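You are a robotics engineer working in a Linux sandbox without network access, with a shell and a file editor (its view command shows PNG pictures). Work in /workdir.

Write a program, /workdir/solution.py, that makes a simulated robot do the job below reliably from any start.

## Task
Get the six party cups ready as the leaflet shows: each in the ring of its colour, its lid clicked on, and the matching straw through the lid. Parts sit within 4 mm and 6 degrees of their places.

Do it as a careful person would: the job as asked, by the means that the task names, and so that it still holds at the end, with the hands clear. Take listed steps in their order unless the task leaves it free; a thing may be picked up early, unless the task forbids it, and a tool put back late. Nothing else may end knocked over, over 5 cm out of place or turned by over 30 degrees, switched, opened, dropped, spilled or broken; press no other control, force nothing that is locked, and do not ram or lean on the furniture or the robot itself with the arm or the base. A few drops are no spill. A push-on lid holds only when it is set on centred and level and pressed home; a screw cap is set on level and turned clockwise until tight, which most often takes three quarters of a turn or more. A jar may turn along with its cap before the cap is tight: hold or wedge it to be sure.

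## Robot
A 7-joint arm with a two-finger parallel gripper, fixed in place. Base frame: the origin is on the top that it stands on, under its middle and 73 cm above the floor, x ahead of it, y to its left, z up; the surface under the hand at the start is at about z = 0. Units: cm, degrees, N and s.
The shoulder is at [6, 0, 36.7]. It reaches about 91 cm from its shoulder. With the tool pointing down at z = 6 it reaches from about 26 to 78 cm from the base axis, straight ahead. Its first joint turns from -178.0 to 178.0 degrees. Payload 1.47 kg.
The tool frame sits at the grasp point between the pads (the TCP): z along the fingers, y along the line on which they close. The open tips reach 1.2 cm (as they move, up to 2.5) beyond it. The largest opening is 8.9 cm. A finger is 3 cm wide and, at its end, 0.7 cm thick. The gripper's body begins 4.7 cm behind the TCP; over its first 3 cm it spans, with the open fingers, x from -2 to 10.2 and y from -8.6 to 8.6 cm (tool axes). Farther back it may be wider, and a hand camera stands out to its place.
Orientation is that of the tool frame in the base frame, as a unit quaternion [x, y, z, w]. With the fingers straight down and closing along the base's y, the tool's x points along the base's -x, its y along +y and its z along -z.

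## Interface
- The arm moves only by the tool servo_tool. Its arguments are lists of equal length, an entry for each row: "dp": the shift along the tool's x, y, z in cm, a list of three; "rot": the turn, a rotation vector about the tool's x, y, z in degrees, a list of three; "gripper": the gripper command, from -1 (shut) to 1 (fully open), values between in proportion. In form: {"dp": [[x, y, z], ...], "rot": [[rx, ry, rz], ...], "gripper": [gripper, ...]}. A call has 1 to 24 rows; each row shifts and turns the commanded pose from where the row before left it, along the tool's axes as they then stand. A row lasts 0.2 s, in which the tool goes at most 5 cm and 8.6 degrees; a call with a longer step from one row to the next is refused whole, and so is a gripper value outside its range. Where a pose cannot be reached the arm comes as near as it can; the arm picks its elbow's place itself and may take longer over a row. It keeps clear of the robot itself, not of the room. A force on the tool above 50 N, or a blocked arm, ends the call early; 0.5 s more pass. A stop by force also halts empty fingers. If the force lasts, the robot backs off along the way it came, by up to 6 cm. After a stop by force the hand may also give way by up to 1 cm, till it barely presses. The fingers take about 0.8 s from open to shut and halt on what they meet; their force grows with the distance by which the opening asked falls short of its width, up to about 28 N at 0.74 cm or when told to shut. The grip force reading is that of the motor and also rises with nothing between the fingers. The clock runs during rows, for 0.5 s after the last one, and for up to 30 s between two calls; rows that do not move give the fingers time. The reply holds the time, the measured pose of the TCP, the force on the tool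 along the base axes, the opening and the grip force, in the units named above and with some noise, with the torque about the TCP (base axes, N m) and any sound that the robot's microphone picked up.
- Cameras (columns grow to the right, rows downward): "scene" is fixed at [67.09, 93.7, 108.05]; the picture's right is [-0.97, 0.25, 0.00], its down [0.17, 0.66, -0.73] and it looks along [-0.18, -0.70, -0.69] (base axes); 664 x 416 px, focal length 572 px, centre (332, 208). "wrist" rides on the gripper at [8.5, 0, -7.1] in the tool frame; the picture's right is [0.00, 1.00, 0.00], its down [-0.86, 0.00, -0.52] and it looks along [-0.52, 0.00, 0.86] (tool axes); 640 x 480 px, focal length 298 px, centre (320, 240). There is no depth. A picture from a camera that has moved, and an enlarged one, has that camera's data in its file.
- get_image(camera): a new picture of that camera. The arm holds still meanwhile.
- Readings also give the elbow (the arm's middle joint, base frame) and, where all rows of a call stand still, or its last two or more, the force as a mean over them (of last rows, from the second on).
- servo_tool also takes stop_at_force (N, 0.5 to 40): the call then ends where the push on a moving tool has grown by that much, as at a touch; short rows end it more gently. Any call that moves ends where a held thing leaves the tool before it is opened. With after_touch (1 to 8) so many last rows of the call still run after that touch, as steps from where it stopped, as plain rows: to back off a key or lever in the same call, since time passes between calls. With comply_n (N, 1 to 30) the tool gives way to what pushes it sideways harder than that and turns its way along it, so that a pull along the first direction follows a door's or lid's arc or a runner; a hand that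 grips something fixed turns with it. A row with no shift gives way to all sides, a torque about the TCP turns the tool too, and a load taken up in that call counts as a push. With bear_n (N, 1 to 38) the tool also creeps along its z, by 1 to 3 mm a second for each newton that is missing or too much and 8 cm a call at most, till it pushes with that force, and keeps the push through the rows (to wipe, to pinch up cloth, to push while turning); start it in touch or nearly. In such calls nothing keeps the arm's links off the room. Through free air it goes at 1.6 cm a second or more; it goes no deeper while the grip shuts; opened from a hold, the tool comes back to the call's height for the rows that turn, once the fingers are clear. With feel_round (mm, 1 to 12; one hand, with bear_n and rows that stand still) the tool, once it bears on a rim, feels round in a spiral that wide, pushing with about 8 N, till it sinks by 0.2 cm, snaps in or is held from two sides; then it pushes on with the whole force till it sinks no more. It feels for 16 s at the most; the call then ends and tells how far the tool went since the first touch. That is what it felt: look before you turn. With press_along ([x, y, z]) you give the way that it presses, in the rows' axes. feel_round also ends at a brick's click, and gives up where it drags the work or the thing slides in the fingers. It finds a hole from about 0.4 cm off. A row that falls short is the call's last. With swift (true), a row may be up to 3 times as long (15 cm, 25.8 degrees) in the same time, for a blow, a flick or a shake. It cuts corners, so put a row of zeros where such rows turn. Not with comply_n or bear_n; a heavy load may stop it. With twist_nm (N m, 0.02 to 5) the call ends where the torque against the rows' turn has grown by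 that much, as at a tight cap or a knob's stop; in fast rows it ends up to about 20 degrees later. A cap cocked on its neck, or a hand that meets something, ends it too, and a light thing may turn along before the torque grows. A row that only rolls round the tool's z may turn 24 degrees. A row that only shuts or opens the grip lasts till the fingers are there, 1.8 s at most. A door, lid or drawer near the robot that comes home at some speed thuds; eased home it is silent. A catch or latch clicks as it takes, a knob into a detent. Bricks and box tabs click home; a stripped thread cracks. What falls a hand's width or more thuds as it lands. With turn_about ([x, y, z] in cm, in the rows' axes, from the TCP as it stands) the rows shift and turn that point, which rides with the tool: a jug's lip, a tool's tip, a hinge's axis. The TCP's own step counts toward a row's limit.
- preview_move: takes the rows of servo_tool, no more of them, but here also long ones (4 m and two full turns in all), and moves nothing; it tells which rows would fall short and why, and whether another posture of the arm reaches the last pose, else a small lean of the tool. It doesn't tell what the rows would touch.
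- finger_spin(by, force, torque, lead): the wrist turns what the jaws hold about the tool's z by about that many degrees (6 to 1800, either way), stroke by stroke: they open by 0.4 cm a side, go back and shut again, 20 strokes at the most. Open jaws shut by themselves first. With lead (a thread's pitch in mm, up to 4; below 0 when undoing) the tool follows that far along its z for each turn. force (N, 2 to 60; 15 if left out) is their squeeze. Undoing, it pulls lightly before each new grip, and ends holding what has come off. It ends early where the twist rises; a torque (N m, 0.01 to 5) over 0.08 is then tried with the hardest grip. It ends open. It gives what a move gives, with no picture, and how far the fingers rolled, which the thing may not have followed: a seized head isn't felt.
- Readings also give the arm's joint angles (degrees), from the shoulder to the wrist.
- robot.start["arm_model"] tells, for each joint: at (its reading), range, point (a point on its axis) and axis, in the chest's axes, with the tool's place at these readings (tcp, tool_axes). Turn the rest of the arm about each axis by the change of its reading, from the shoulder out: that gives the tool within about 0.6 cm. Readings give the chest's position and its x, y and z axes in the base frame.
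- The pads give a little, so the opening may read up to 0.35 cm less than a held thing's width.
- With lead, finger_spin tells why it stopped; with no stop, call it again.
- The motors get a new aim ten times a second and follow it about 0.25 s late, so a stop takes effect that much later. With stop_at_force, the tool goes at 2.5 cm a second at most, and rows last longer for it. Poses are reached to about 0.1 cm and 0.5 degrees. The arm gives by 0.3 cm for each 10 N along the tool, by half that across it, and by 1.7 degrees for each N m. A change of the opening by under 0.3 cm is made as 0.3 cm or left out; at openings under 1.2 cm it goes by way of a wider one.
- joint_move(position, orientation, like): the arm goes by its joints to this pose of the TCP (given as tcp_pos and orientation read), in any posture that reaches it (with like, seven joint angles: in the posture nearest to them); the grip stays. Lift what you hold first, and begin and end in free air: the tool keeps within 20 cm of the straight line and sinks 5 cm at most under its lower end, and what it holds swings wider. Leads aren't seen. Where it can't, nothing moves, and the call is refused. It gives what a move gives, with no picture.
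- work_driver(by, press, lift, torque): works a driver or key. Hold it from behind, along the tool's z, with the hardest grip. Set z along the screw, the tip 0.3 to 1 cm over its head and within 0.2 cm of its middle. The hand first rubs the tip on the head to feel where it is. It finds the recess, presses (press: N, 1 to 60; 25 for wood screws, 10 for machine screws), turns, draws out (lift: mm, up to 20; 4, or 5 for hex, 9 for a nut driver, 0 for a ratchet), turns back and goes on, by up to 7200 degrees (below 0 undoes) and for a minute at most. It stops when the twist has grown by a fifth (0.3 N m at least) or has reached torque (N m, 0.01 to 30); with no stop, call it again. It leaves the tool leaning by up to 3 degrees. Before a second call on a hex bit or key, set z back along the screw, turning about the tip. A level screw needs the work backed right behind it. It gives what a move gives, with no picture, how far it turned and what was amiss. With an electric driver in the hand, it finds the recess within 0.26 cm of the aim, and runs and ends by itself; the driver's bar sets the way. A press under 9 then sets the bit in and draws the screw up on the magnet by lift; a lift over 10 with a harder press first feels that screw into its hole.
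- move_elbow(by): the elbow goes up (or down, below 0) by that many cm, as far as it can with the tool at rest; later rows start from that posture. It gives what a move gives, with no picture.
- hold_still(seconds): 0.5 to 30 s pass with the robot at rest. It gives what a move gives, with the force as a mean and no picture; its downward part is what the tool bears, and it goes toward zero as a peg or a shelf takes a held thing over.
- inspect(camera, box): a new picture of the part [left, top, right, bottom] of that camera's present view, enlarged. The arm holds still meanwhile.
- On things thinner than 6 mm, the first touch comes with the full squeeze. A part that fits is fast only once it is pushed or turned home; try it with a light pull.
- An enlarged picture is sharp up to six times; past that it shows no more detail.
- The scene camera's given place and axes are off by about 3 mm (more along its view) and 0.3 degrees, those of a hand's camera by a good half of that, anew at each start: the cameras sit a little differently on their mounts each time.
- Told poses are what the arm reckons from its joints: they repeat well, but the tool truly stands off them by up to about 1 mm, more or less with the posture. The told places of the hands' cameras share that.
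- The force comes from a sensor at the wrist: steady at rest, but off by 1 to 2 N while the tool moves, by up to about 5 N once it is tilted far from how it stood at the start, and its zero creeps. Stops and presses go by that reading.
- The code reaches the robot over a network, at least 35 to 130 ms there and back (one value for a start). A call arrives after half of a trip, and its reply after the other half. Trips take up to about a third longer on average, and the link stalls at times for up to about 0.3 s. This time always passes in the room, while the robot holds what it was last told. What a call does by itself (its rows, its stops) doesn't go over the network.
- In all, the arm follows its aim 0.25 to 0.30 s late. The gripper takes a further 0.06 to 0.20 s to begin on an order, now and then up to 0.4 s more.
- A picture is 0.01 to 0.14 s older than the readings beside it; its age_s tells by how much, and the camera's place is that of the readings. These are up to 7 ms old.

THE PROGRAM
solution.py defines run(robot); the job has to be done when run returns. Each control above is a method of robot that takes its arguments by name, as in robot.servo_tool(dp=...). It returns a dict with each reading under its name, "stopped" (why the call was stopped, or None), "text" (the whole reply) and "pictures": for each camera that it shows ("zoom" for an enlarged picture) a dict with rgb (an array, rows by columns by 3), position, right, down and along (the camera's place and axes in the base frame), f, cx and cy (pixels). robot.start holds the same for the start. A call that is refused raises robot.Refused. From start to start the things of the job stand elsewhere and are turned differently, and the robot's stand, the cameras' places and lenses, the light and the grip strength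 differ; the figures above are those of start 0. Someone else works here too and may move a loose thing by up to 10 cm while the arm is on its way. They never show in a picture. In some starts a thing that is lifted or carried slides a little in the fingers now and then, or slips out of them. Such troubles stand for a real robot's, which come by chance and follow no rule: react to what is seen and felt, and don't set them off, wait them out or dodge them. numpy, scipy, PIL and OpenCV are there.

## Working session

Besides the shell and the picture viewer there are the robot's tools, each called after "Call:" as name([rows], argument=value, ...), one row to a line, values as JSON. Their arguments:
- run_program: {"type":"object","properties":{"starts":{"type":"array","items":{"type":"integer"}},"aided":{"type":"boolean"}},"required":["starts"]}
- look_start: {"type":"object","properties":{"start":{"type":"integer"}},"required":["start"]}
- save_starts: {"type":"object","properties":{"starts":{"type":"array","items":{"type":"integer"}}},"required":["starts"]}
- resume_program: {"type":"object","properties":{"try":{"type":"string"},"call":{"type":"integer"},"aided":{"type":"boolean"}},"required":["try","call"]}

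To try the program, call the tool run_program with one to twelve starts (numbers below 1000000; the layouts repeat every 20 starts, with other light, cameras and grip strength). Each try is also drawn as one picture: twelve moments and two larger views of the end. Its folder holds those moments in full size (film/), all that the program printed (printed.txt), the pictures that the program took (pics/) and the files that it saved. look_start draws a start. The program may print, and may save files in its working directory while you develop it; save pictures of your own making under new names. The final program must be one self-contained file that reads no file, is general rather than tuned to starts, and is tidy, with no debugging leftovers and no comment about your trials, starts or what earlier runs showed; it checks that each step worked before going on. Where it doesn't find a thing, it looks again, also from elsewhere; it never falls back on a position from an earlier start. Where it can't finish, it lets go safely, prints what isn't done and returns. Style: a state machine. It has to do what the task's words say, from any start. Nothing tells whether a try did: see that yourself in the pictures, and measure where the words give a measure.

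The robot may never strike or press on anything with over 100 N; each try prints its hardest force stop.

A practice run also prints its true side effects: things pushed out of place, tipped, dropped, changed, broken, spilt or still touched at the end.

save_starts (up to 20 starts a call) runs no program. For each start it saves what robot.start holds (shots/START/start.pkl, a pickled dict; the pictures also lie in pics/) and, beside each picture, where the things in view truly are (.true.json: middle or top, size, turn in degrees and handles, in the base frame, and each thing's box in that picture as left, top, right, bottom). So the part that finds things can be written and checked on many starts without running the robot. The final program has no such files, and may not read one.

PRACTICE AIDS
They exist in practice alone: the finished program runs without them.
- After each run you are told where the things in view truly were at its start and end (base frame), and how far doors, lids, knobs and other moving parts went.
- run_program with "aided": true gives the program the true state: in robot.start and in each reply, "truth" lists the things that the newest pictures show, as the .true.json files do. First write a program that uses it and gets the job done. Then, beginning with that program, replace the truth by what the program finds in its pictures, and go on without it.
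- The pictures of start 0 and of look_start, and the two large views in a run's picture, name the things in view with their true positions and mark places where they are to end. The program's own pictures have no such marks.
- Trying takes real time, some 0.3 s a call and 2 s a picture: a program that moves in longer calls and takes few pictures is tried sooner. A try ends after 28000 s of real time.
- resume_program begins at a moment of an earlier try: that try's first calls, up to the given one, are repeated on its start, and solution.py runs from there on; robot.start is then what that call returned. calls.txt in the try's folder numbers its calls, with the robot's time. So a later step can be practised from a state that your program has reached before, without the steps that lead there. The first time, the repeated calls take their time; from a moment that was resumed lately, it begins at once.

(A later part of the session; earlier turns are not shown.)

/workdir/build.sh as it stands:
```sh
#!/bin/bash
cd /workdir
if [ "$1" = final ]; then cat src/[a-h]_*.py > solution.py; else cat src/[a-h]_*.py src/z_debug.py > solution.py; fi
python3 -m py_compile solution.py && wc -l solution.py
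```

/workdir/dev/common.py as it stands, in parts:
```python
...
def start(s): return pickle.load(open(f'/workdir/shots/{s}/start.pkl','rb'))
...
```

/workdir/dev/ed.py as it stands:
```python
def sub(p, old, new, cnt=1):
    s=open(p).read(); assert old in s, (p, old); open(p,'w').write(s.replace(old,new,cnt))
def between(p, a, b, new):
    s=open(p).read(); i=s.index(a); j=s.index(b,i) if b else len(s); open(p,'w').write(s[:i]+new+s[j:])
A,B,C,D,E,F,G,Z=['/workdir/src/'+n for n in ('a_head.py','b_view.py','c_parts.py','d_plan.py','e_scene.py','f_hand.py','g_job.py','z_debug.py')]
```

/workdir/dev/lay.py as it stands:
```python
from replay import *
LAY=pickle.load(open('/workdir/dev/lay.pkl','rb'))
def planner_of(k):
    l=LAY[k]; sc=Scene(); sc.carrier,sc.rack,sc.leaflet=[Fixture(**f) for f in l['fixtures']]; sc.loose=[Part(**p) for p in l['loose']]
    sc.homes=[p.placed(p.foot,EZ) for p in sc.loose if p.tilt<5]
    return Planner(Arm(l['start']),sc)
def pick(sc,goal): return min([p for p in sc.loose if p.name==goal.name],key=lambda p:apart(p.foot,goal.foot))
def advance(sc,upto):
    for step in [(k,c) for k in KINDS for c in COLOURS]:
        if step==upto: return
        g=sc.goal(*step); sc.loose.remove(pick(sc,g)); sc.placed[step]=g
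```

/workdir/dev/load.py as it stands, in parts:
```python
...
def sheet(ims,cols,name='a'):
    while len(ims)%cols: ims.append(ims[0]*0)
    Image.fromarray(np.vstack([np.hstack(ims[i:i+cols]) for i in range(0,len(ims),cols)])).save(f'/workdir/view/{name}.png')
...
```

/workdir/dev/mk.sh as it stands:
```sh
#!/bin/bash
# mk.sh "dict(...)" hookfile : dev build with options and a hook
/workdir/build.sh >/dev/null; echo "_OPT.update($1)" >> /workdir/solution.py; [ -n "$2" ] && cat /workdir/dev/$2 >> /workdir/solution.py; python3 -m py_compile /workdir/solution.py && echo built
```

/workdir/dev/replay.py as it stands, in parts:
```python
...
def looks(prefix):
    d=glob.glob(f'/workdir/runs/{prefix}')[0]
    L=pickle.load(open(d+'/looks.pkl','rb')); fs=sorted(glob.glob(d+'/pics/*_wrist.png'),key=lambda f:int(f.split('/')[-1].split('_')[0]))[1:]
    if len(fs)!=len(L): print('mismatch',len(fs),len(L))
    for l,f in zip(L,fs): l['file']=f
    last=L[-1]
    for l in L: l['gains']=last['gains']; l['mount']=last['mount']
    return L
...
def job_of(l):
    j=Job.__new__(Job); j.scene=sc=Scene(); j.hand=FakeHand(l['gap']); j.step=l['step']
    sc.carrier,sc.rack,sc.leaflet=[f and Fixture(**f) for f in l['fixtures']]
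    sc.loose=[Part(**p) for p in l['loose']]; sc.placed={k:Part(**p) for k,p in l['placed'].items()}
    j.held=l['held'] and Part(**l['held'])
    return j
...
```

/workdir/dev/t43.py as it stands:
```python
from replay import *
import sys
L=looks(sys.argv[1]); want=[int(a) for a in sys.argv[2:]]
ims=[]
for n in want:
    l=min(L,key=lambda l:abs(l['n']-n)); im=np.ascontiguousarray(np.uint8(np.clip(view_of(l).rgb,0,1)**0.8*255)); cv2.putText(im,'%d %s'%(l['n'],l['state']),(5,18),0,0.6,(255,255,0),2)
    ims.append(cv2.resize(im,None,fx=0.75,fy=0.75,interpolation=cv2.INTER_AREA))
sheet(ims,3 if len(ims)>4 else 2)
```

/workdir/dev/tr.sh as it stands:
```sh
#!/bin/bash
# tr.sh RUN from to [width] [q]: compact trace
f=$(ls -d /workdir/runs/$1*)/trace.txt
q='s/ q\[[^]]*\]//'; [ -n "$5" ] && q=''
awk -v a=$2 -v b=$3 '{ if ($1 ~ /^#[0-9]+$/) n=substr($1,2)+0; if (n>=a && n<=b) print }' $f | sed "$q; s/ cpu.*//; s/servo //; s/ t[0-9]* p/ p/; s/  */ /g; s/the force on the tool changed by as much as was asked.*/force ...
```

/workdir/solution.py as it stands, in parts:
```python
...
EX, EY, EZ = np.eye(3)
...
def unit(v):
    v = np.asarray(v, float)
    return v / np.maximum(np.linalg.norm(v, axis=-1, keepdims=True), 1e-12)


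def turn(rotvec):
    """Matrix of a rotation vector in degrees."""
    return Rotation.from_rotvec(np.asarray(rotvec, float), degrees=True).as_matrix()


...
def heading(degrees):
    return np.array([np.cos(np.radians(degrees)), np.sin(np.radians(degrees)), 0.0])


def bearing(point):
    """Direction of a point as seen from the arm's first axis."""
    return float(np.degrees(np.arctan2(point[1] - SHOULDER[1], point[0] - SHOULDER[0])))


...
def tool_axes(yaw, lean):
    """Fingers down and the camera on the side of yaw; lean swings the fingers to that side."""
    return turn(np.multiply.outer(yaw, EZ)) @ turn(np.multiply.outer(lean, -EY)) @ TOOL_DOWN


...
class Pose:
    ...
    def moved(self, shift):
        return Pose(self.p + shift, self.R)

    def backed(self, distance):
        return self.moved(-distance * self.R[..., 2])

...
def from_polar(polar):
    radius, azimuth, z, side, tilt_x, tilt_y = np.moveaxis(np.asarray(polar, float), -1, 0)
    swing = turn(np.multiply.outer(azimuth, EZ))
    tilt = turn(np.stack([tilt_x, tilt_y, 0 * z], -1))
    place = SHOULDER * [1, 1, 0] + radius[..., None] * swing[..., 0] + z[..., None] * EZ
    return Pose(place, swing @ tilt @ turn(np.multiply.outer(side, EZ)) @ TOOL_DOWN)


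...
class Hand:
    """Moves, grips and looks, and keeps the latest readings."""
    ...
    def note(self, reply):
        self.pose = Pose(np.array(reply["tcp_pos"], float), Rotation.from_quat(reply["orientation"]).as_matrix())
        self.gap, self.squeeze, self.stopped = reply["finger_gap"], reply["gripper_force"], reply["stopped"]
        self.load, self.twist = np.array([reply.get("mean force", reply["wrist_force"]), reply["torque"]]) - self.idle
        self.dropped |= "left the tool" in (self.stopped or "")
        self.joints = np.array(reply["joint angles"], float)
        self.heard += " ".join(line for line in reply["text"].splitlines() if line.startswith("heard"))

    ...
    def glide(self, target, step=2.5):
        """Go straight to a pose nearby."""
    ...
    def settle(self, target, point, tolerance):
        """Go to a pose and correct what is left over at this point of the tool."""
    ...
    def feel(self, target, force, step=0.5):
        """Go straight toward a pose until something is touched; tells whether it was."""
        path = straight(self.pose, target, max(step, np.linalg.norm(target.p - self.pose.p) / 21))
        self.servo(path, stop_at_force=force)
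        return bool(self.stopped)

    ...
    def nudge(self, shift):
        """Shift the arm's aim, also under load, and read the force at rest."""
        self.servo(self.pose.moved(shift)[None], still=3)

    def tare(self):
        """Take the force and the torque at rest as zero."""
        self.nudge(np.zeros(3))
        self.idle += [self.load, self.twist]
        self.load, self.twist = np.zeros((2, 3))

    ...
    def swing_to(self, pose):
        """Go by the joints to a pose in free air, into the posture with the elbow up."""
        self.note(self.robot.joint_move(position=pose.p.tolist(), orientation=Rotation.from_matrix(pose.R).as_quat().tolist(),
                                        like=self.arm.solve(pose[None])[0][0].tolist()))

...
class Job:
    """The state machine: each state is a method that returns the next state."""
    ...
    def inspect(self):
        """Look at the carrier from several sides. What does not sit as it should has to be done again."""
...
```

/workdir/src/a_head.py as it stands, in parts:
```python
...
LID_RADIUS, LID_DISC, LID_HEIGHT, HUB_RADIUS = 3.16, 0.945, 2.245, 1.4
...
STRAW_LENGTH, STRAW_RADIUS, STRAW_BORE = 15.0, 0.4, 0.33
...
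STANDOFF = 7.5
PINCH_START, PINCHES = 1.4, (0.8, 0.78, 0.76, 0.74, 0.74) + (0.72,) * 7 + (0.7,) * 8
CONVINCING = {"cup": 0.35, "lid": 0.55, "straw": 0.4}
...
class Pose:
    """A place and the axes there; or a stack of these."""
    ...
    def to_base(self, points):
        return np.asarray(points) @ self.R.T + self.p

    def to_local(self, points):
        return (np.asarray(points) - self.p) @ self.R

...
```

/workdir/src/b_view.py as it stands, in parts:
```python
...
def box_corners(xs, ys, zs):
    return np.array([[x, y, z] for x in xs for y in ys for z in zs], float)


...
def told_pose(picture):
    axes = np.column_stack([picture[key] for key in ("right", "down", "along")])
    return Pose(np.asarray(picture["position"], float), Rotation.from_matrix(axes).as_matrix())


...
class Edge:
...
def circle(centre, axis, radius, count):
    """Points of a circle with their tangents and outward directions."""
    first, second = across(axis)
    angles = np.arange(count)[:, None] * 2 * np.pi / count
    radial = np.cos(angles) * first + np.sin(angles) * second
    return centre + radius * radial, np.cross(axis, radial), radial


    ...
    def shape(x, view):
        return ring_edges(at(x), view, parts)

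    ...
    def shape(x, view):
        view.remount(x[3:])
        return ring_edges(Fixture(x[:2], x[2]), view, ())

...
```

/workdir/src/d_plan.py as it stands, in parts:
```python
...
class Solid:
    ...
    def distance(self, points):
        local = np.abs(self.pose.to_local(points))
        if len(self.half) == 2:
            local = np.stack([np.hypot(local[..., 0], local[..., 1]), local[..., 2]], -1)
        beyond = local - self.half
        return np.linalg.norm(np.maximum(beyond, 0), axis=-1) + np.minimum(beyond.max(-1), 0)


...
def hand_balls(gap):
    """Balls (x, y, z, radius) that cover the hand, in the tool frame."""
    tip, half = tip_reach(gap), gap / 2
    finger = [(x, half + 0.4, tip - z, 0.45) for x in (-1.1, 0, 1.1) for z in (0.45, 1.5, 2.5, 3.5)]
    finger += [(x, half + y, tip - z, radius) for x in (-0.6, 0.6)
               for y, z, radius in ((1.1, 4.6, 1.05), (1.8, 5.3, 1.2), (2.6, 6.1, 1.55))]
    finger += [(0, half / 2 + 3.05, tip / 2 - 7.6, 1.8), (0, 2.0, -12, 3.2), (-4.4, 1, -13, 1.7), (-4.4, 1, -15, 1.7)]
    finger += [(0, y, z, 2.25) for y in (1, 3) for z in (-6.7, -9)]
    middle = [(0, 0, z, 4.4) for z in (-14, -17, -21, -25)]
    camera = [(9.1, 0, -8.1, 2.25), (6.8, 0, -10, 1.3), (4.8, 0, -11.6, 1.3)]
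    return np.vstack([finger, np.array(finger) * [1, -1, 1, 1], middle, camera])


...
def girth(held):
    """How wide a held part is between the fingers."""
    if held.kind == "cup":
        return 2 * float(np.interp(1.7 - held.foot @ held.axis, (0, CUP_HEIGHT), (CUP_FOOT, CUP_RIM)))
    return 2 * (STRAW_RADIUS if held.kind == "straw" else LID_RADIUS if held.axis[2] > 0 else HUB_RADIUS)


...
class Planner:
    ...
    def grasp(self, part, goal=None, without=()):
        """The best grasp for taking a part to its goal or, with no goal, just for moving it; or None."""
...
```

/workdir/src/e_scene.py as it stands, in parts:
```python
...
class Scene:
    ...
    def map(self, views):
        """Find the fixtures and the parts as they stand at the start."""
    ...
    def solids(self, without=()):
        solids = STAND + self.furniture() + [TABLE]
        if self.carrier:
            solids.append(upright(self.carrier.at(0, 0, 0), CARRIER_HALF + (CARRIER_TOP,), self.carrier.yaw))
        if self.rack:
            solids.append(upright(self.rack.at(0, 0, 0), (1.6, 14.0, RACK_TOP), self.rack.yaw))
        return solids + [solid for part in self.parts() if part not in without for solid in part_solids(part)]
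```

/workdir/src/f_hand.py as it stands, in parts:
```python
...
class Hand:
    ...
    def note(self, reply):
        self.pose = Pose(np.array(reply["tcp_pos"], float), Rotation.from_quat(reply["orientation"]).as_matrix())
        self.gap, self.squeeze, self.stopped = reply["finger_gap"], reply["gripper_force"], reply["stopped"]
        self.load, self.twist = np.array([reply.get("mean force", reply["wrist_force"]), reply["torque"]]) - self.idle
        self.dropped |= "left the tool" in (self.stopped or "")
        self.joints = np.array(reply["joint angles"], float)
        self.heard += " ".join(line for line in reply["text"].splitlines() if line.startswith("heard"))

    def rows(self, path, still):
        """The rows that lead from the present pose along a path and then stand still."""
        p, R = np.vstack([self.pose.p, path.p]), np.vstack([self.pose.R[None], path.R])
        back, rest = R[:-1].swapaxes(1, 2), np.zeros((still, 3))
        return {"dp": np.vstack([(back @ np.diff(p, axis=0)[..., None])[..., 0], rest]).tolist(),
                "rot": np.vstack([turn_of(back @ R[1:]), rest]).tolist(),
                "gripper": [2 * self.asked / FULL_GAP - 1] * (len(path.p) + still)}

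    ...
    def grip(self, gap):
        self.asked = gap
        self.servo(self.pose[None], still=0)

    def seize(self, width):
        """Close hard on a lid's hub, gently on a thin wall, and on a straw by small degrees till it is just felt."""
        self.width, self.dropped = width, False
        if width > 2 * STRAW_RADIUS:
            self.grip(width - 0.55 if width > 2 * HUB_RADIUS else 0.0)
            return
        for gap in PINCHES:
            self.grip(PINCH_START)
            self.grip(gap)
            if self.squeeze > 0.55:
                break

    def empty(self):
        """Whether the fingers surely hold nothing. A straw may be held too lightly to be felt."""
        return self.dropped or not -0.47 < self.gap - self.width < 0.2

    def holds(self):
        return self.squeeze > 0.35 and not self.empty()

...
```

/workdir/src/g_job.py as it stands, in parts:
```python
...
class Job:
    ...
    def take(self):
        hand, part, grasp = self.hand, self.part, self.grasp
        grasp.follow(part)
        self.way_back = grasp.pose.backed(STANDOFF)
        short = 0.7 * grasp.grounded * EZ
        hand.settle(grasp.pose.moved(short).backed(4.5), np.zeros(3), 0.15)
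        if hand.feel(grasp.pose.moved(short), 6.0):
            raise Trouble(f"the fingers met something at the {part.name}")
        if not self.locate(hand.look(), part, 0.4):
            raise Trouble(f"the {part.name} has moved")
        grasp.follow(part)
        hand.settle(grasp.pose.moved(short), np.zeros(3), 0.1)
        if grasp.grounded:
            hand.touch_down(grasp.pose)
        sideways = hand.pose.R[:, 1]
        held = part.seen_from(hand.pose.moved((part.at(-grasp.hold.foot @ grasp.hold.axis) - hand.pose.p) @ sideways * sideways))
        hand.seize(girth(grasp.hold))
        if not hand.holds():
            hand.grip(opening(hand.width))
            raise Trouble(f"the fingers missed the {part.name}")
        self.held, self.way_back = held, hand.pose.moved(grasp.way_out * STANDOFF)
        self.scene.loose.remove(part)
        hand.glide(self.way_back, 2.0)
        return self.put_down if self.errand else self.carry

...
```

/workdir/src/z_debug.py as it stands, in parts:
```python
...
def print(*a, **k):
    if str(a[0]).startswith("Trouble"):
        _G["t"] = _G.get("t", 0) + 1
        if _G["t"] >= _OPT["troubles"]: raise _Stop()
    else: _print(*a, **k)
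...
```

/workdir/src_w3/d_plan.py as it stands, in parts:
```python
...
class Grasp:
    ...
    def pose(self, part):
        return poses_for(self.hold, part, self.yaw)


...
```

```bash
cd /workdir/dev; cat > e4.py <<'E'
from ed import *
sub(A,"PINCH_START, PINCHES = 1.4, (0.8, 0.78, 0.76, 0.74, 0.74) + (0.72,) * 7 + (0.7,) * 8","PINCH_START, PINCHES = 1.4, (0.79, 0.78, 0.77, 0.76, 0.76, 0.75, 0.75, 0.74, 0.74, 0.74)")
between(F,"    def seize","    def empty",'''    def seize(self, width):
        """Close hard on a lid's hub, gently on a thin wall, and on a straw by small degrees till it is just felt.

        Tells whether the part seems to be held.
        """
        self.width, self.dropped = width, False
        if width > 2 * STRAW_RADIUS:
            self.grip(width - 0.55 if width > 2 * HUB_RADIUS else 0.0)
            return self.holds()
        for gap in PINCHES:
            self.grip(PINCH_START)
            self.grip(gap)
            if self.holds() and self.squeeze > 0.55 or gap == PINCHES[-1] and self.gap < width + 0.02:
                return True
        return False

''')
sub(G,"""        hand.seize(girth(grasp.hold))
        if not hand.holds():
""","""        if not hand.seize(girth(grasp.hold)):
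""")
E
python3 e4.py; cd ..; dev/tr.sh 029_start225 60 78 170;  dev/tr.sh 029_start229 174 190 170
```

```text
 #60 n11 p[ 32.5 -18.76 10.8 ] F[ 0.1 -0.2 0.3] g5.58/4.9 
 #61 n8 p[ 32.49 -18.7 10.32] F[-0.1 -0.4 0.2] g5.54/5.4 stopped in row 7: force
== release ('cup', 'yellow')
 #62 n1 p[ 32.49 -18.7 10.31] F[ 0. -0.4 0.3] g7.29/0.1 
 #63 n6 p[ 32.37 -18.71 17.84] F[ 0.1 -0.1 0.3] g7.29/0.1 
 check_placed yellow cup [ 32.55 -18.86 2.15] tilt 1.2 s0.80 err [ 0. -0.08 -0.1 ] tt 0 True
== choose ('cup', 'yellow')
== approach ('cup', 'orange')
 #66 n11 p[54.5 -0.34 16.39] F[ 0. -0.4 0.5] g7.29/0.1 
 locate orange cup [53.44 0.02 0.39] tilt 0.7 s0.80 err [-0.18 -0.13 -0.26] tt 0 True
 grasp orange cup lean -5 at 8.2 grounded False errand False cost 0.10
== take ('cup', 'orange')
 #68 n4 p[53.77 0.13 13.05] F[ 0.2 -0.2 0.3] g7.29/0.0 
 #69 n11 p[53.67 0.12 10.78] F[ 0. -0.2 1.5] g7.29/0.4 stopped in row 7: force
!! trouble the fingers met something at the orange cup
== recover ('cup', 'orange')
 #70 n5 p[53.94 0.16 16.03] F[ 0.1 -0.4 0.1] g7.29/0.0 
== choose ('cup', 'orange')
== approach ('cup', 'orange')
 #72 n6 p[54.74 0.29 15.95] F[ 0.3 -0.4 0.5] g7.29/0.0 
 locate orange cup [55.5 4.99 0.46] tilt 0.5 s0.63 err [-0.02 -0.07 -0.19] tt 0 False
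 grasp orange cup lean -10 at 8.2 grounded False errand False cost 0.20
== approach ('cup', 'orange')
 #75 n6 p[56.02 5.42 16.16] F[ 0. -0.4 0.4] g7.29/0.1 
 locate orange cup [55.5 4.92 0.43] tilt 0.7 s0.68 err [-0.03 -0.14 -0.22] tt 0 True
 grasp orange cup lean -5 at 8.2 grounded False errand False cost 0.24
== take ('cup', 'orange')
 #77 n4 p[55.86 5.16 13.08] F[ 0.1 -0.2 0.5] g7.29/0.2 
 #78 n11 p[55.49 4.98 8.62] F[ 0.2 -0.2 0.5] g7.29/0.1 
 check_placed green cup [41.15 4.15 2.17] tilt 1.0 s0.53 err [-0.01 0. -0.08] tt 0 True
== choose ('cup', 'green')
== approach ('lid', 'yellow')
 #176 n15 p[ 37.63 -11.41 17.79] F[0.2 0.1 0.1] g4.28/0.0 
 #178 n14 p[ 30.86 -20.87 11.75] F[0. 0.5 0.4] g4.28/0.1 
 locate lid [ 29.51 -22.99 0.72] tilt 0.1 s0.76 err [12.6 -8.79 0.14] tt 0 True
 grasp lid lean 20 at 4.0 grounded False errand False cost 2.44
== take ('lid', 'yellow')
 #180 n4 p[ 30.46 -21.56 8.93] F[0.2 0.2 0. ] g4.28/0.1 
 #181 n12 p[ 29.7 -22.85 4.83] F[-0.1 0.1 1.6] g4.28/0.1 stopped in row 12: force
!! trouble the fingers met something at the lid
== recover ('lid', 'yellow')
 #182 n5 p[ 31.13 -20.66 11.76] F[ 0.2 0.1 -0.2] g4.28/0.1 
== choose ('lid', 'yellow')
== approach ('lid', 'yellow')
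 #184 n4 p[ 31.28 -20.94 11.73] F[0.2 0.6 0.1] g4.28/0.1 
 locate lid [ 29.52 -22.99 0.75] tilt 0.2 s0.79 err [12.62 -8.79 0.17] tt 0 True
 grasp lid lean 20 at 4.0 grounded False errand False cost 2.31
== take ('lid', 'yellow')
 #186 n4 p[ 30.63 -21.71 8.97] F[0.4 0.4 0. ] g4.28/0.1 
 #187 n12 p[ 29.68 -22.87 4.79] F[0.7 0.2 4.1] g4.28/0.0 
 locate lid [ 29.52 -22.97 0.66] tilt 0.1 s0.86 err [12.62 -8.77 0.09] tt 0 True
 #189 n2 p[ 29.68 -22.81 4.7 ] F[ 0.6 -0.1 5.5] g4.28/0.0 
 #190 n1 p[ 29.7 -22.79 4.67] F[ 0.4 -0.2 6.8] g2.79/27.8 
```

```bash
cd /workdir/dev; python3 t43.py 029_start229 179 188; cd ..; dev/tr.sh 029_start229 186 200 200 q; cd dev; cat > t45.py <<'E'
from replay import *
L=looks('029_start229'); l=[l for l in L if l['n']==188][0]; j=job_of(l); T=Pose(*l['tool'])
print(T.p,T.R); b=hand_balls(4.28); c=T.to_base(b[:,:3])
for i,s in enumerate(j.scene.solids()):
    d=s.distance(c)-b[:,3]
    if d.min()<2.5: print(i,s.pose.p,s.half,d.min(),b[d.argmin()])
E
python3 t45.py
```

```text
 #186 n4 p[ 30.63 -21.71 8.97] F[0.4 0.4 0. ] g4.28/0.1 q[-16 11 -19 153 -41 25 135] 
 #187 n12 p[ 29.68 -22.87 4.79] F[0.7 0.2 4.1] g4.28/0.0 q[-16 21 -22 151 -48 16 141] 
 locate lid [ 29.52 -22.97 0.66] tilt 0.1 s0.86 err [12.62 -8.77 0.09] tt 0 True
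 #189 n2 p[ 29.68 -22.81 4.7 ] F[ 0.6 -0.1 5.5] g4.28/0.0 q[-16 22 -22 151 -48 16 141] 
 #190 n1 p[ 29.7 -22.79 4.67] F[ 0.4 -0.2 6.8] g2.79/27.8 q[-16 22 -22 151 -47 16 140] 
 #191 n6 p[ 29.63 -22.61 12.01] F[ 0.1 0.3 -0.4] g2.79/27.7 q[-16 4 -20 154 -40 30 131] 
== carry ('lid', 'yellow')
 #193 n10 p[37.56 -8.14 18.9 ] F[ 0.3 0.1 -0.3] g2.79/28.0 q[ -1 -6 -4 149 -24 50 135] 
 check_hold lid [-1.13 0. 3.92] tilt 160.3 s0.81 axis [ 19.27 0.74 -53.96] err [20.51 5.85 14.26] tt 0 True
 check_carrier [37.52 -4.63] -138.3 s0.71 True
 check_placed yellow cup [ 34.3 -13.25 2.1 ] tilt 0.1 s0.70 err [-0. 0.04 -0.15] tt 0 True
== line_up ('lid', 'yellow')
 #195 n5 p[ 34.45 -13.09 18.94] F[ 0.3 0.6 -0.2] g2.79/28.1 q[ -6 -11 -9 153 -28 48 129] 
 #196 n4 p[ 34.46 -13.08 16.4 ] F[ 0.3 0.2 -0.1] g2.79/27.7 q[ -6 -6 -9 154 -29 43 131] 
 check_hold lid [-1.12 -0.01 3.91] tilt 160.2 s0.78 axis [ 19.38 1.09 -53.91] err [17.4 0.91 11.75] tt 0 True
 #198 n2 p[ 34.53 -13.1 15.35] F[ 0.5 0.6 -0.3] g2.79/28.4 q[ -6 -4 -9 154 -30 41 132] 
== fit_lid ('lid', 'yellow')
 #199 n2 p[ 34.46 -13.07 15.06] F[0.6 0.4 0. ] g2.79/28.0 q[ -6 -3 -9 154 -30 40 132] 
 #200 n4 p[ 34.47 -13.06 15.07] F[0.6 0.4 0. ] g2.79/27.2 q[ -6 -3 -9 154 -30 40 132] 
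[ 29.7  -22.88   4.78] [[-0.62 -0.75 -0.22]
 [-0.71  0.66 -0.26]
 [ 0.34  0.   -0.94]]
8 [  0.   0. -20.] (200, 200, 20) 2.1591069212185046 [-1.1  -2.54  1.91  0.45]
9 [37.52 -4.62  0.  ] (13.5, 8.8, 5.8) 2.4371810641906713 [-0.6   4.74 -3.74  1.55]
10 [ 25.75 -36.6    0.  ] (1.6, 14.0, 4.1) 2.0207392935242177 [ 1.1  -2.54  1.91  0.45]
15 [ 29.52 -22.99   1.22] (3.16, 0.4725) 0.4659049544949871 [-1.1   2.54  1.91  0.45]
16 [ 29.52 -22.99   2.35] (1.4, 0.6500000000000001) 0.6790874094580948 [0.   2.54 1.91 0.45]
23 [ 33.45 -28.9    8.1 ] (0.4, 7.5) 1.5012752465290855 [ 0.6  -4.74 -3.74  1.55]
```

View /workdir/view/a.png

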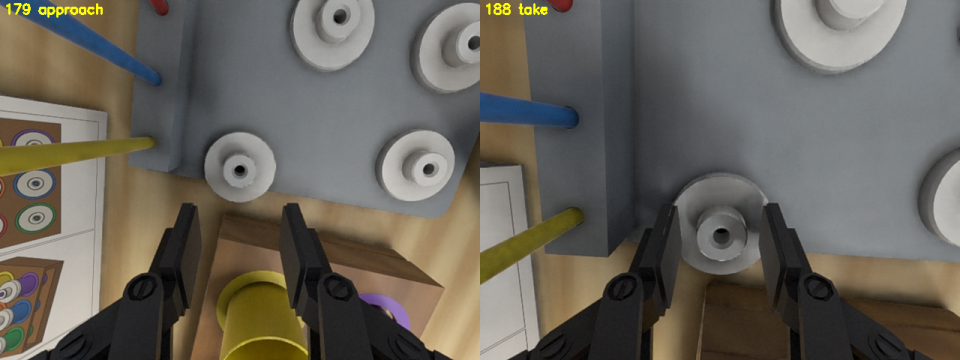

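```bash
cd /workdir/dev; cat > t46.py <<'E'
from replay import *
L=looks('029_start229'); l=[l for l in L if l['n']==188][0]
import subprocess; subprocess.run('/workdir/build.sh final',shell=True)
open('/workdir/solution.py','a').write('''
def run(robot):
    r=robot.hold_still(seconds=0.5); h=Hand.__new__(Hand); h.robot=robot; h.idle=np.zeros((2,3)); h.dropped=False; h.heard=''; h.note(r); h.asked=4.28
    T=Pose(np.array(%r),np.array(%r)); h.settle(T.backed(4.5),np.zeros(3),0.1); h.tare()
    print(h.feel(T.moved(-0.2*EZ),6.0),h.pose.p,h.load,h.twist*100)
    for k in range(2):
        h.nudge(-0.15*EZ); print(h.pose.p,h.load,h.twist*100)
    F,M=h.load,h.twist*100; print('line',h.pose.p+np.cross(F,M)/(F@F),'tool',np.cross(F,M)/(F@F)@h.pose.R,F@h.pose.R)
    s=robot.get_image(camera='scene')['pictures']['scene']; d=h.pose.p+5*EZ-s['position']; u=s['cx']+s['f']*(d@s['right'])/(d@s['along']); v=s['cy']+s['f']*(d@s['down'])/(d@s['along'])
    robot.inspect(camera='scene',box=[int(u-70),int(v-50),int(u+70),int(v+50)])
'''%(l['tool'][0].tolist(),l['tool'][1].tolist()))
E
python3 t46.py
```

```text
2076 solution.py
```

Call:
resume_program(try="029_start229", call=185)

```text
start 229: the program ran to its end; ended at 311 s after 8 calls; force stops 0; side effects: pc cup yellow is still touched; picture: runs/030_start229/film.png
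truly, at the start (base frame, cm): cup carrier middle [37.5, -4.6, 2.9], turned -138.0 degrees; party cup middle [71.8, 3.5, 4.6], turned -179.0 degrees; party straw middle [27.4, -34.9, 8.1], turned -135.0 degrees; party cup middle [65.1, 22.9, 4.9], turned -71.0 degrees; party straw middle [18.0, -44.2, 8.1], turned -135.0 degrees; party cup middle [57.4, 7.9, 4.9], turned -40.0 degrees; party straw middle [33.6, -28.6, 8.1], turned -135.0 degrees; party cup middle [46.4, 20.8, 4.9], turned 84.0 degrees; party straw middle [21.1, -41.1, 8.1], turned -135.0 degrees; party cup middle [74.3, 18.2, 4.9], turned 1.0 degrees; party straw middle [30.5, -31.8, 8.1], turned -135.0 degrees; party cup middle [53.1, 31.6, 4.6], turned 150.0 degrees; party straw middle [24.2, -38.0, 8.1], turned -135.0 degrees; cup lid middle [16.9, -14.2, 1.7], turned -135.0 degrees; cup lid middle [10.2, -20.9, 1.7], turned -135.0 degrees; cup lid middle [3.6, -27.5, 1.7], turned -135.0 degrees
truly, at the end (base frame, cm): cup carrier middle [37.5, -4.6, 2.9], turned -138.0 degrees; party cup middle [46.5, -2.4, 6.5], turned 62.0 degrees; party straw middle [27.4, -34.9, 8.1], turned -135.0 degrees; party cup middle [40.5, -7.8, 6.5], turned -79.0 degrees; party straw middle [18.0, -44.2, 8.1], turned -135.0 degrees; party cup middle [34.3, -13.4, 6.5], turned -70.0 degrees; party straw middle [33.6, -28.6, 8.1], turned -135.0 degrees; party cup middle [41.1, 4.1, 6.5], turned 59.0 degrees; party straw middle [21.1, -41.1, 8.1], turned -135.0 degrees; party cup middle [34.8, -1.5, 6.5], turned 134.0 degrees; party straw middle [30.5, -31.8, 8.1], turned -135.0 degrees; party cup middle [28.8, -6.9, 6.5], turned 95.0 degrees; party straw middle [24.2, -38.0, 8.1], turned -135.0 degrees;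 cup lid middle [16.9, -14.2, 1.7], turned -135.0 degrees; cup lid middle [10.2, -20.9, 1.7], turned -135.0 degrees; cup lid middle [3.6, -27.5, 1.7], turned -135.0 degrees
False [ 29.77 -22.93   4.65] [0.17 0.06 4.32] [ 28. -17.   2.]
[ 29.78 -22.96   4.59] [-0.28 -0.08  5.91] [ 42. -27.   2.]
[ 29.79 -22.96   4.5 ] [-0.06 -0.42  7.64] [ 53. -32.   0.]
line [ 33.96560496 -16.04415429   4.91298318] tool [-7.40281348  1.41125756 -2.93970381] [ 2.78501725 -0.22908922 -7.12325747]
```

```bash
cd /workdir; ls runs/030_start229/pics | tail -5; cp $(ls runs/030_start229/pics/*zoom*.png | tail -1) view/a.png
```

```text
218_wrist.png
226_scene.json
226_scene.png
227_zoom.json
227_zoom.png
```

View /workdir/view/a.png

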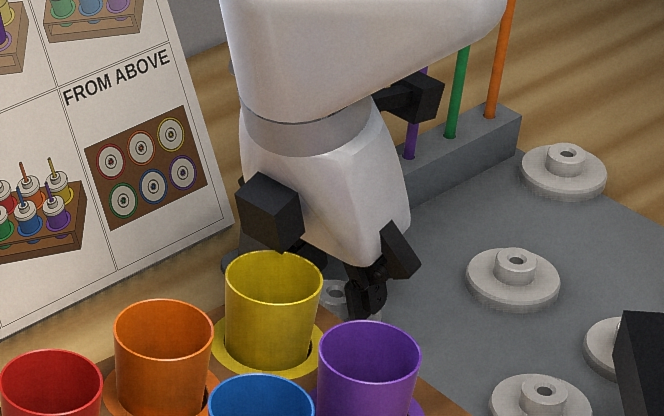

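```bash
cd /workdir; ./build.sh final; cat >> solution.py <<'E'
def run(robot):
    import pickle
    job=Job(robot); h=job.hand; h.glide(h.pose.moved(8*EZ)); h.swing_to(from_polar([38,bearing(h.pose.p),40,0,0,0])); out=[]
    s=robot.start['pictures']['scene']; eye=np.array(s['position']); P=np.array([42.,8,38]); d=eye-P; az=np.degrees(np.arctan2(d[1],d[0])); el=np.degrees(np.arcsin(unit(d)[2]))
    print(eye,az,el)
    for gap,yaw in ((4.3,az-90),(4.3,az-180),(8.9,az-135),(2.6,az-45)):
        h.asked=gap
        for e in (el,40,30,20,10):
            R=turn(e*heading(az-90))@tool_axes(yaw,0); R=R if R[:,2]@d>-0.9*np.linalg.norm(d)*np.sin(np.radians(el)) else turn(-e*heading(az-90))@tool_axes(yaw,0)
            try: h.swing_to(Pose(P,R)); break
            except robot.Refused as x: pass
        h.grip(gap); h.nudge(np.zeros(3)); c=h.pose.to_base(-9*EZ)-eye; u=s['cx']+s['f']*(c@s['right'])/(c@s['along']); v=s['cy']+s['f']*(c@s['down'])/(c@s['along'])
        z=robot.inspect(camera='scene',box=[int(u-100),int(max(v-80,0)),int(u+100),int(v+80)])['pictures']['zoom']
        out.append((z,h.pose.p,h.pose.R,h.gap)); print(e,h.pose.R.T@unit(d))
    pickle.dump(out,open('z.pkl','wb'))
E
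```

```text
2076 solution.py
```

Call:
run_program(starts=[229], aided=true)

```text
start 229: the program ran to its end; ended at 25 s after 18 calls; force stops 0; side effects: none; picture: runs/031_start229/film.png
truly, at the start (base frame, cm): cup carrier middle [37.5, -4.6, 2.9], turned -138.0 degrees; party cup middle [71.8, 3.5, 4.6], turned -179.0 degrees; party straw middle [27.4, -34.9, 8.1], turned -135.0 degrees; party cup middle [65.1, 22.9, 4.9], turned -71.0 degrees; party straw middle [18.0, -44.2, 8.1], turned -135.0 degrees; party cup middle [57.4, 7.9, 4.9], turned -40.0 degrees; party straw middle [33.6, -28.6, 8.1], turned -135.0 degrees; party cup middle [46.4, 20.8, 4.9], turned 84.0 degrees; party straw middle [21.1, -41.1, 8.1], turned -135.0 degrees; party cup middle [74.3, 18.2, 4.9], turned 1.0 degrees; party straw middle [30.5, -31.8, 8.1], turned -135.0 degrees; party cup middle [53.1, 31.6, 4.6], turned 150.0 degrees; party straw middle [24.2, -38.0, 8.1], turned -135.0 degrees; cup lid middle [16.9, -14.2, 1.7], turned -135.0 degrees; cup lid middle [10.2, -20.9, 1.7], turned -135.0 degrees; cup lid middle [3.6, -27.5, 1.7], turned -135.0 degrees
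truly, at the end (base frame, cm): cup carrier middle [37.5, -4.6, 2.9], turned -138.0 degrees; party cup middle [71.8, 3.5, 4.6], turned -179.0 degrees; party straw middle [27.4, -34.9, 8.1], turned -135.0 degrees; party cup middle [65.1, 22.9, 4.9], turned -71.0 degrees; party straw middle [18.0, -44.2, 8.1], turned -135.0 degrees; party cup middle [57.4, 7.9, 4.9], turned -40.0 degrees; party straw middle [33.6, -28.6, 8.1], turned -135.0 degrees; party cup middle [46.4, 20.8, 4.9], turned 84.0 degrees; party straw middle [21.1, -41.1, 8.1], turned -135.0 degrees; party cup middle [74.3, 18.2, 4.9], turned 1.0 degrees; party straw middle [30.5, -31.8, 8.1], turned -135.0 degrees; party cup middle [53.1, 31.6, 4.6], turned 150.0 degrees; party straw middle [24.2, -38.0, 8.1], turned -135.0 degrees; cup lid middle [16.9, -14.2, 1.7], turned -135.0 degrees; cup lid middle [10.2, -20.9, 1.7], turned -135.0 degrees; cup lid middle [3.6, -27.5, 1.7], turned -135.0 degrees
[38.83 74.16 75.07] 92.74318048247855 29.234268295047293
29.234268295047293 [ 0.00403631 -0.9999877  -0.00288091]
29.234268295047293 [-9.99998761e-01 -1.54269477e-03  3.12430485e-04]
29.234268295047293 [-0.70599339 -0.70821287  0.00280609]
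29.234268295047293 [ 0.70914646 -0.70505469  0.00302804]
```

```bash
cd /workdir/dev; cat > t47.py <<'E'
from replay import *
Z=pickle.load(open('/workdir/runs/031_start229/z.pkl','rb')); ims=[]
for z,p,R,gap in Z:
    T=Pose(p,R); eye=told_pose(z); 
    def pr(P):
        l=eye.to_local(T.to_base(P)); return np.array([z['cx'],z['cy']])+z['f']*l[...,:2]/l[...,2:], z['f']/l[...,2]
    k=1.25; im=cv2.resize(np.uint8((z['rgb']/255)**0.6*255),None,fx=k,fy=k,interpolation=cv2.INTER_CUBIC)
    b=hand_balls(gap); uv,s=pr(b[:,:3]); m=np.zeros(im.shape[:2],np.uint8)
    for c,r in zip(uv,s*b[:,3]): cv2.circle(m,tuple(np.int32(c*k*16)),int(r*k*16),1,-1,8,4)
    cv2.drawContours(im,cv2.findContours(m,cv2.RETR_LIST,cv2.CHAIN_APPROX_NONE)[0],-1,(0,255,0),1)
    for zz in range(0,-26,-5):
        uv,s=pr(np.array([[0,0,zz]])); cv2.circle(im,tuple(np.int32(uv[0]*k)),2,(255,0,0),-1)
    c=pr(np.array([0,0,-10.]))[0]*k; w=260; im=cv2.getRectSubPix(im,(2*w,2*w),tuple(map(float,c))); ims.append(im); print(s*k)
sheet(ims,2)
E
python3 t47.py
```

```text
[20.84]
[20.82]
[20.8]
[20.94]
```

View /workdir/view/a.png

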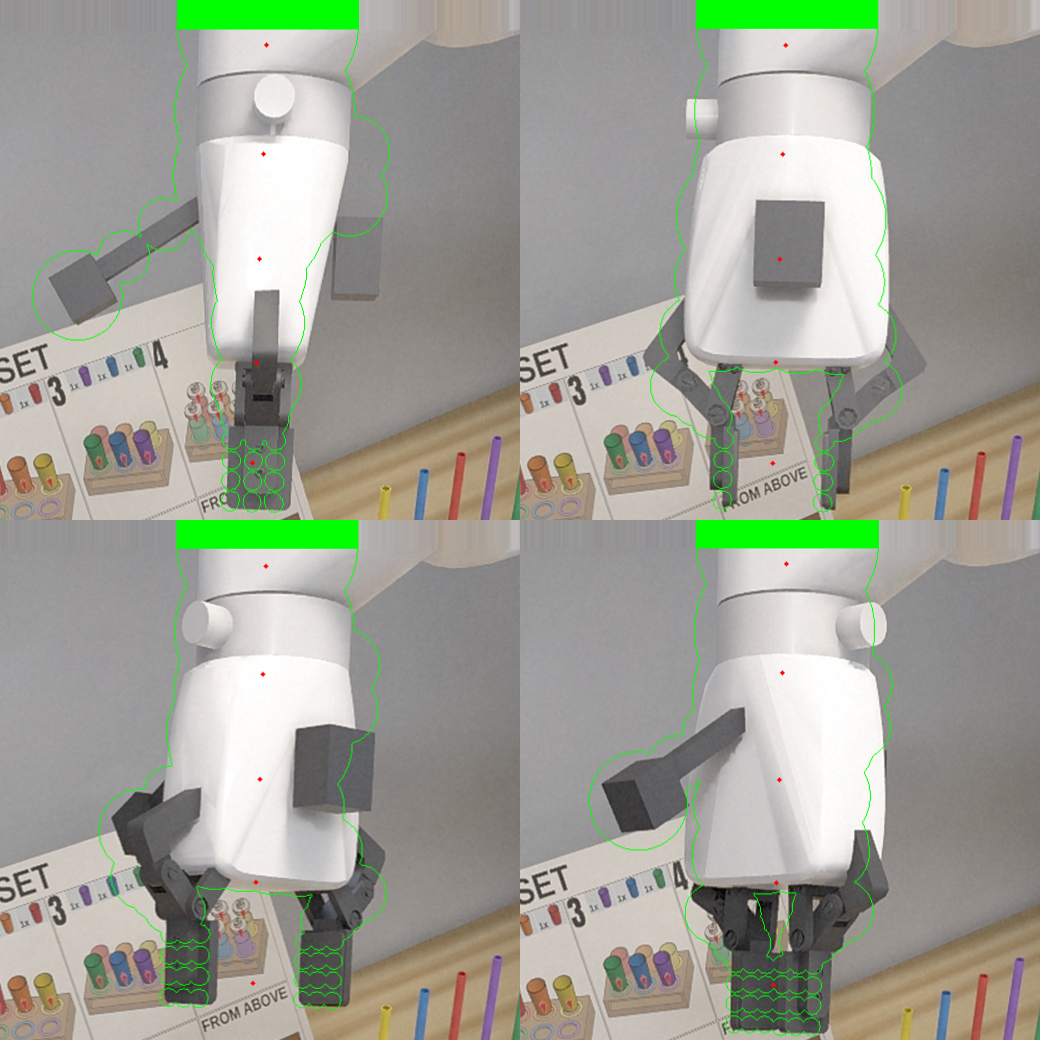

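```bash
cd /workdir/dev; cat > t48.py <<'E'
from replay import *
ims=[]; rows=[]
for f in sorted(glob.glob('/workdir/runs/02[459]_*/start.pkl')):
    st=pickle.load(open(f,'rb')); T=Pose(np.array(st['tcp_pos']),Rotation.from_quat(st['orientation']).as_matrix()); z=st['pictures']['scene']; eye=told_pose(z)
    d=unit(T.to_local(eye.p)); rows.append((f.split('/')[-2][-3:],T.to_local(st['pictures']['wrist']['position']),st['pictures']['wrist']['f']))
    def pr(P):
        l=eye.to_local(T.to_base(P)); return np.array([z['cx'],z['cy']])+z['f']*l[...,:2]/l[...,2:], z['f']/l[...,2]
    c,s=pr(np.array([0,0,-9.])); k=8/s
    if d[0]>0.25 or not (20<c[0]<z['rgb'].shape[1]-20 and 20<c[1]<z['rgb'].shape[0]-20): continue
    M=np.float32([[k,0,120-k*(c[0]-.5)],[0,k,120-k*(c[1]-.5)]]); im=cv2.warpAffine(np.uint8((z['rgb']/255)**0.7*255),M,(240,240),flags=cv2.INTER_CUBIC)
    for q in pr(box_corners((-3.3,-5.45),(-1.5,1.5),(-8.3,-12.2)))[0]: cv2.circle(im,tuple(np.int32((q-c)*k+120)),1,(255,0,0),-1)
    cv2.putText(im,rows[-1][0],(3,12),0,0.4,(255,255,0),1); ims.append(im)
print(len(ims)); a=np.array([r[1] for r in rows]); print(a.min(0),a.max(0)); sheet(ims[:16],4)
E
python3 t48.py
```

```text
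22
[ 8.43 -0.01 -7.11] [ 8.5   0.06 -7.05]
```

View /workdir/view/a.png

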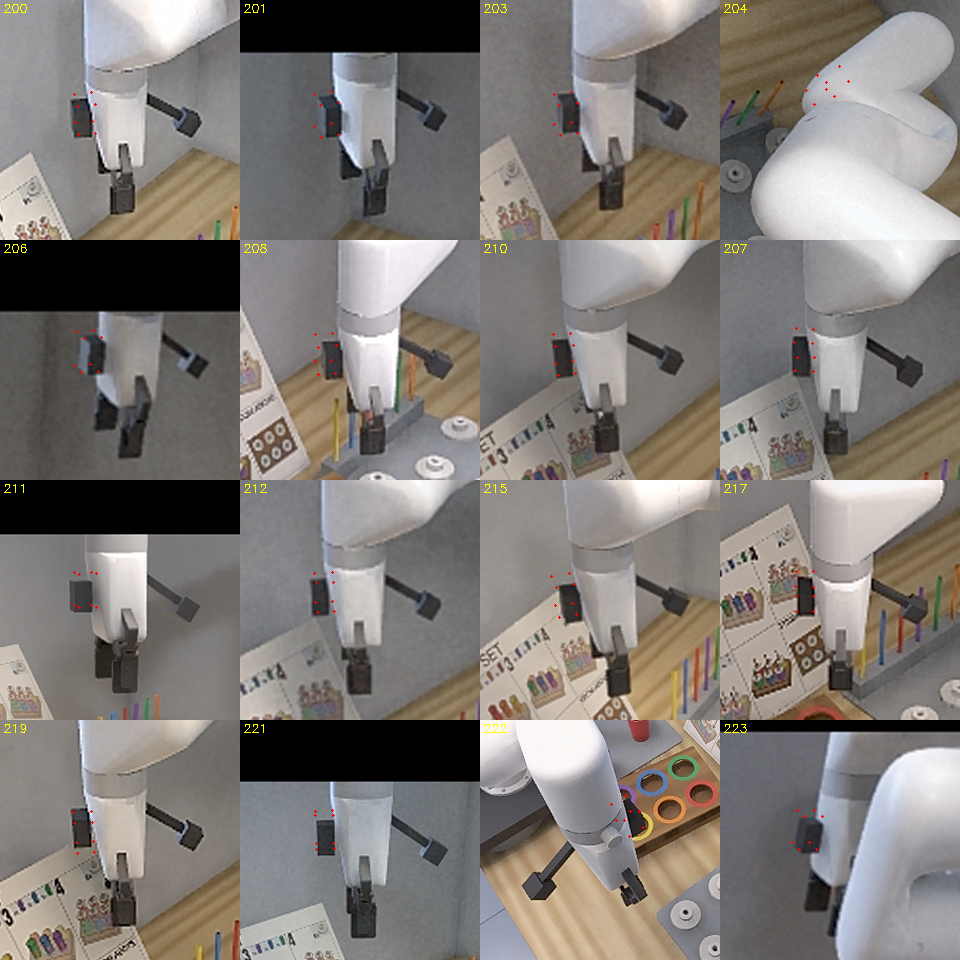

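```bash
cd /workdir/dev; cat > e5.py <<'E'
from ed import *
sub(D,"""    finger += [(0, half / 2 + 3.05, tip / 2 - 7.6, 1.8), (0, 2.0, -12, 3.2), (-4.4, 1, -13, 1.7), (-4.4, 1, -15, 1.7)]
    finger += [(0, y, z, 2.25) for y in (1, 3) for z in (-6.7, -9)]
    middle = [(0, 0, z, 4.4) for z in (-14, -17, -21, -25)]
    camera = [(9.1, 0, -8.1, 2.25), (6.8, 0, -10, 1.3), (4.8, 0, -11.6, 1.3)]
    return np.vstack([finger, np.array(finger) * [1, -1, 1, 1], middle, camera])
""","""    finger += [(0, half / 2 + 3.05, tip / 2 - 7.6, 1.8), (0, 0.8 * half + 4.1, tip - 7.35, 0.9)]
    body = [(0, y, z, 2.25) for y in (1, 3) for z in (-6.7, -9)] + [(0, 2.0, -12, 3.2)]
    box = [(-4.7, 0.75, z, 1.15) for z in (-8.9, -10.1, -11.3)]
    side = np.array(finger + body + box)
    wrist = [(0, 0, z, 4.4) for z in (-14, -17, -21, -25)] + [(0, -4.2, -16.8, 1.1)]
    camera = [(9.1, 0, -8.1, 2.25), (6.8, 0, -10, 1.3), (4.8, 0, -11.6, 1.3)]
    return np.vstack([side, side * [1, -1, 1, 1], wrist, camera])
""")
E
python3 e5.py; python3 t47.py; cat t32.py; timeout 570 python3 t32.py
```

```text
[20.84]
[20.82]
[20.8]
[20.94]
from lay import *
from multiprocessing import Pool
def one(k):
    pl=planner_of(k); sc=pl.scene; here=from_polar([38,0,40,0,0,0]); out=[]; j5=99
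    for step in [(a,c) for a in KINDS for c in COLOURS]:
        g=sc.goal(*step)
        if not [p for p in sc.loose if p.name==g.name]: sc.placed[step]=g; continue
        p=pick(sc,g); gr=pl.grasp(p,g)
        if not gr: out.append('NONE(%s %s)'%step)
        else:
            try:
                r1=pl.route(here,gr.pose.backed(STANDOFF),opening(girth(gr.hold))); sc.loose.remove(p); yaw,c=pl.placing(gr.hold,g)
                at=poses_for(gr.hold,g,yaw); ab=at.moved(sc.clear_rise(g)*EZ)
                r2=pl.route(gr.pose.moved(gr.way_out*STANDOFF),ab.moved(aside_for_look(gr.hold,ab)),girth(gr.hold),gr.hold); here=at.moved(STANDOFF*EZ)
                j5=min(j5,*[pl.arm.solve(x)[0][:,5].min() for x in (r1,r2,at[None],gr.pose[None])])
                if gr.cost>1.5: out.append('%s%s:%.0f/%.1f'%(step[0][0],step[1][0],lean_of(gr.hold),gr.cost))
            except Trouble as e: out.append('NOROUTE(%s %s)'%step)
        sc.loose=[q for q in sc.loose if q is not p]; sc.placed[step]=g
    return '%d j5 %.0f %s'%(k,j5,' '.join(out))
with Pool(2) as P: print('\n'.join(P.map(one,sorted(LAY))))
0 j5 21 lr:-20/2.1 lg:-15/3.0
1 j5 20 ly:-10/2.1
2 j5 24 so:-20/1.9
3 j5 21 
4 j5 21 cb:-20/1.5
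5 j5 20 ly:-20/2.3 lg:-15/1.9
6 j5 20 cb:25/2.6 lb:-10/1.6
7 j5 21 co:30/2.7 lg:-20/2.0
8 j5 16 cb:30/3.2 cg:35/3.0 ly:-5/2.1
9 j5 20 ly:-25/3.2 lg:-5/1.8
10 j5 21 lo:-20/1.6
11 j5 21 lg:-25/3.0
12 j5 20 cp:20/2.1
13 j5 24 ly:-25/2.5
14 j5 12 co:-30/1.9 cb:45/7.1
15 j5 23 
16 j5 21 
17 j5 22 co:35/1.7 cb:25/2.1
18 j5 23 cb:-25/1.6 lg:20/1.5 so:-25/3.1
19 j5 15 ly:-5/4.1
```

View /workdir/view/a.png

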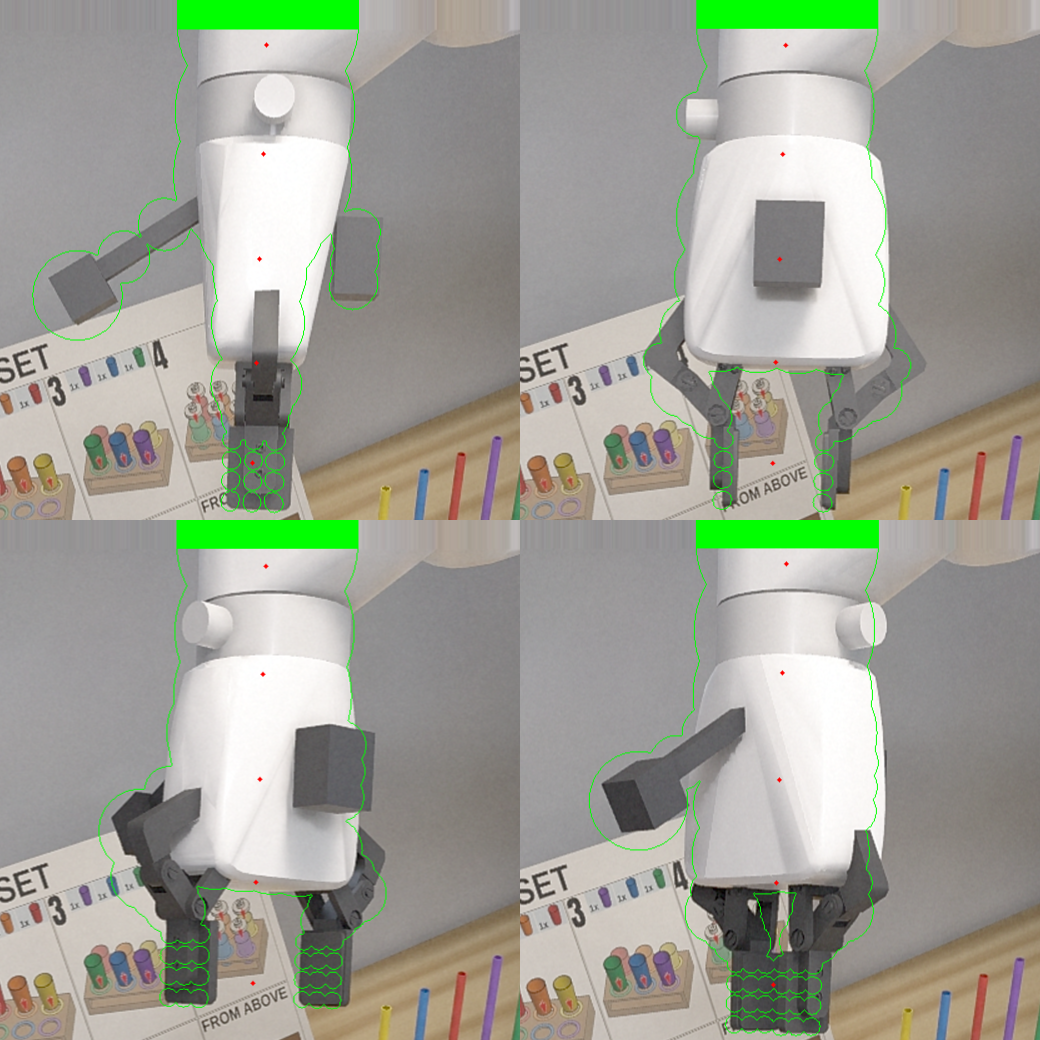

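```bash
cd /workdir/dev; timeout 300 python3 mc3.py lid 12 flip; ./mk.sh 'dict(troubles=45,drop=("lid","straw"),range=(4,30))' hook_drop.py
```

```text
lid Counter({'R58D': 10, 'none': 1, 'R180R58D': 1}) cpu [3.25 5.57]
 direct cost [0. 0. 0. 0. 0.] after [0.09 0.16 0.22 1.25] leans [-20, -5, 0]
  [(8, 'none', 'stand@3.9 r10')]
built
```

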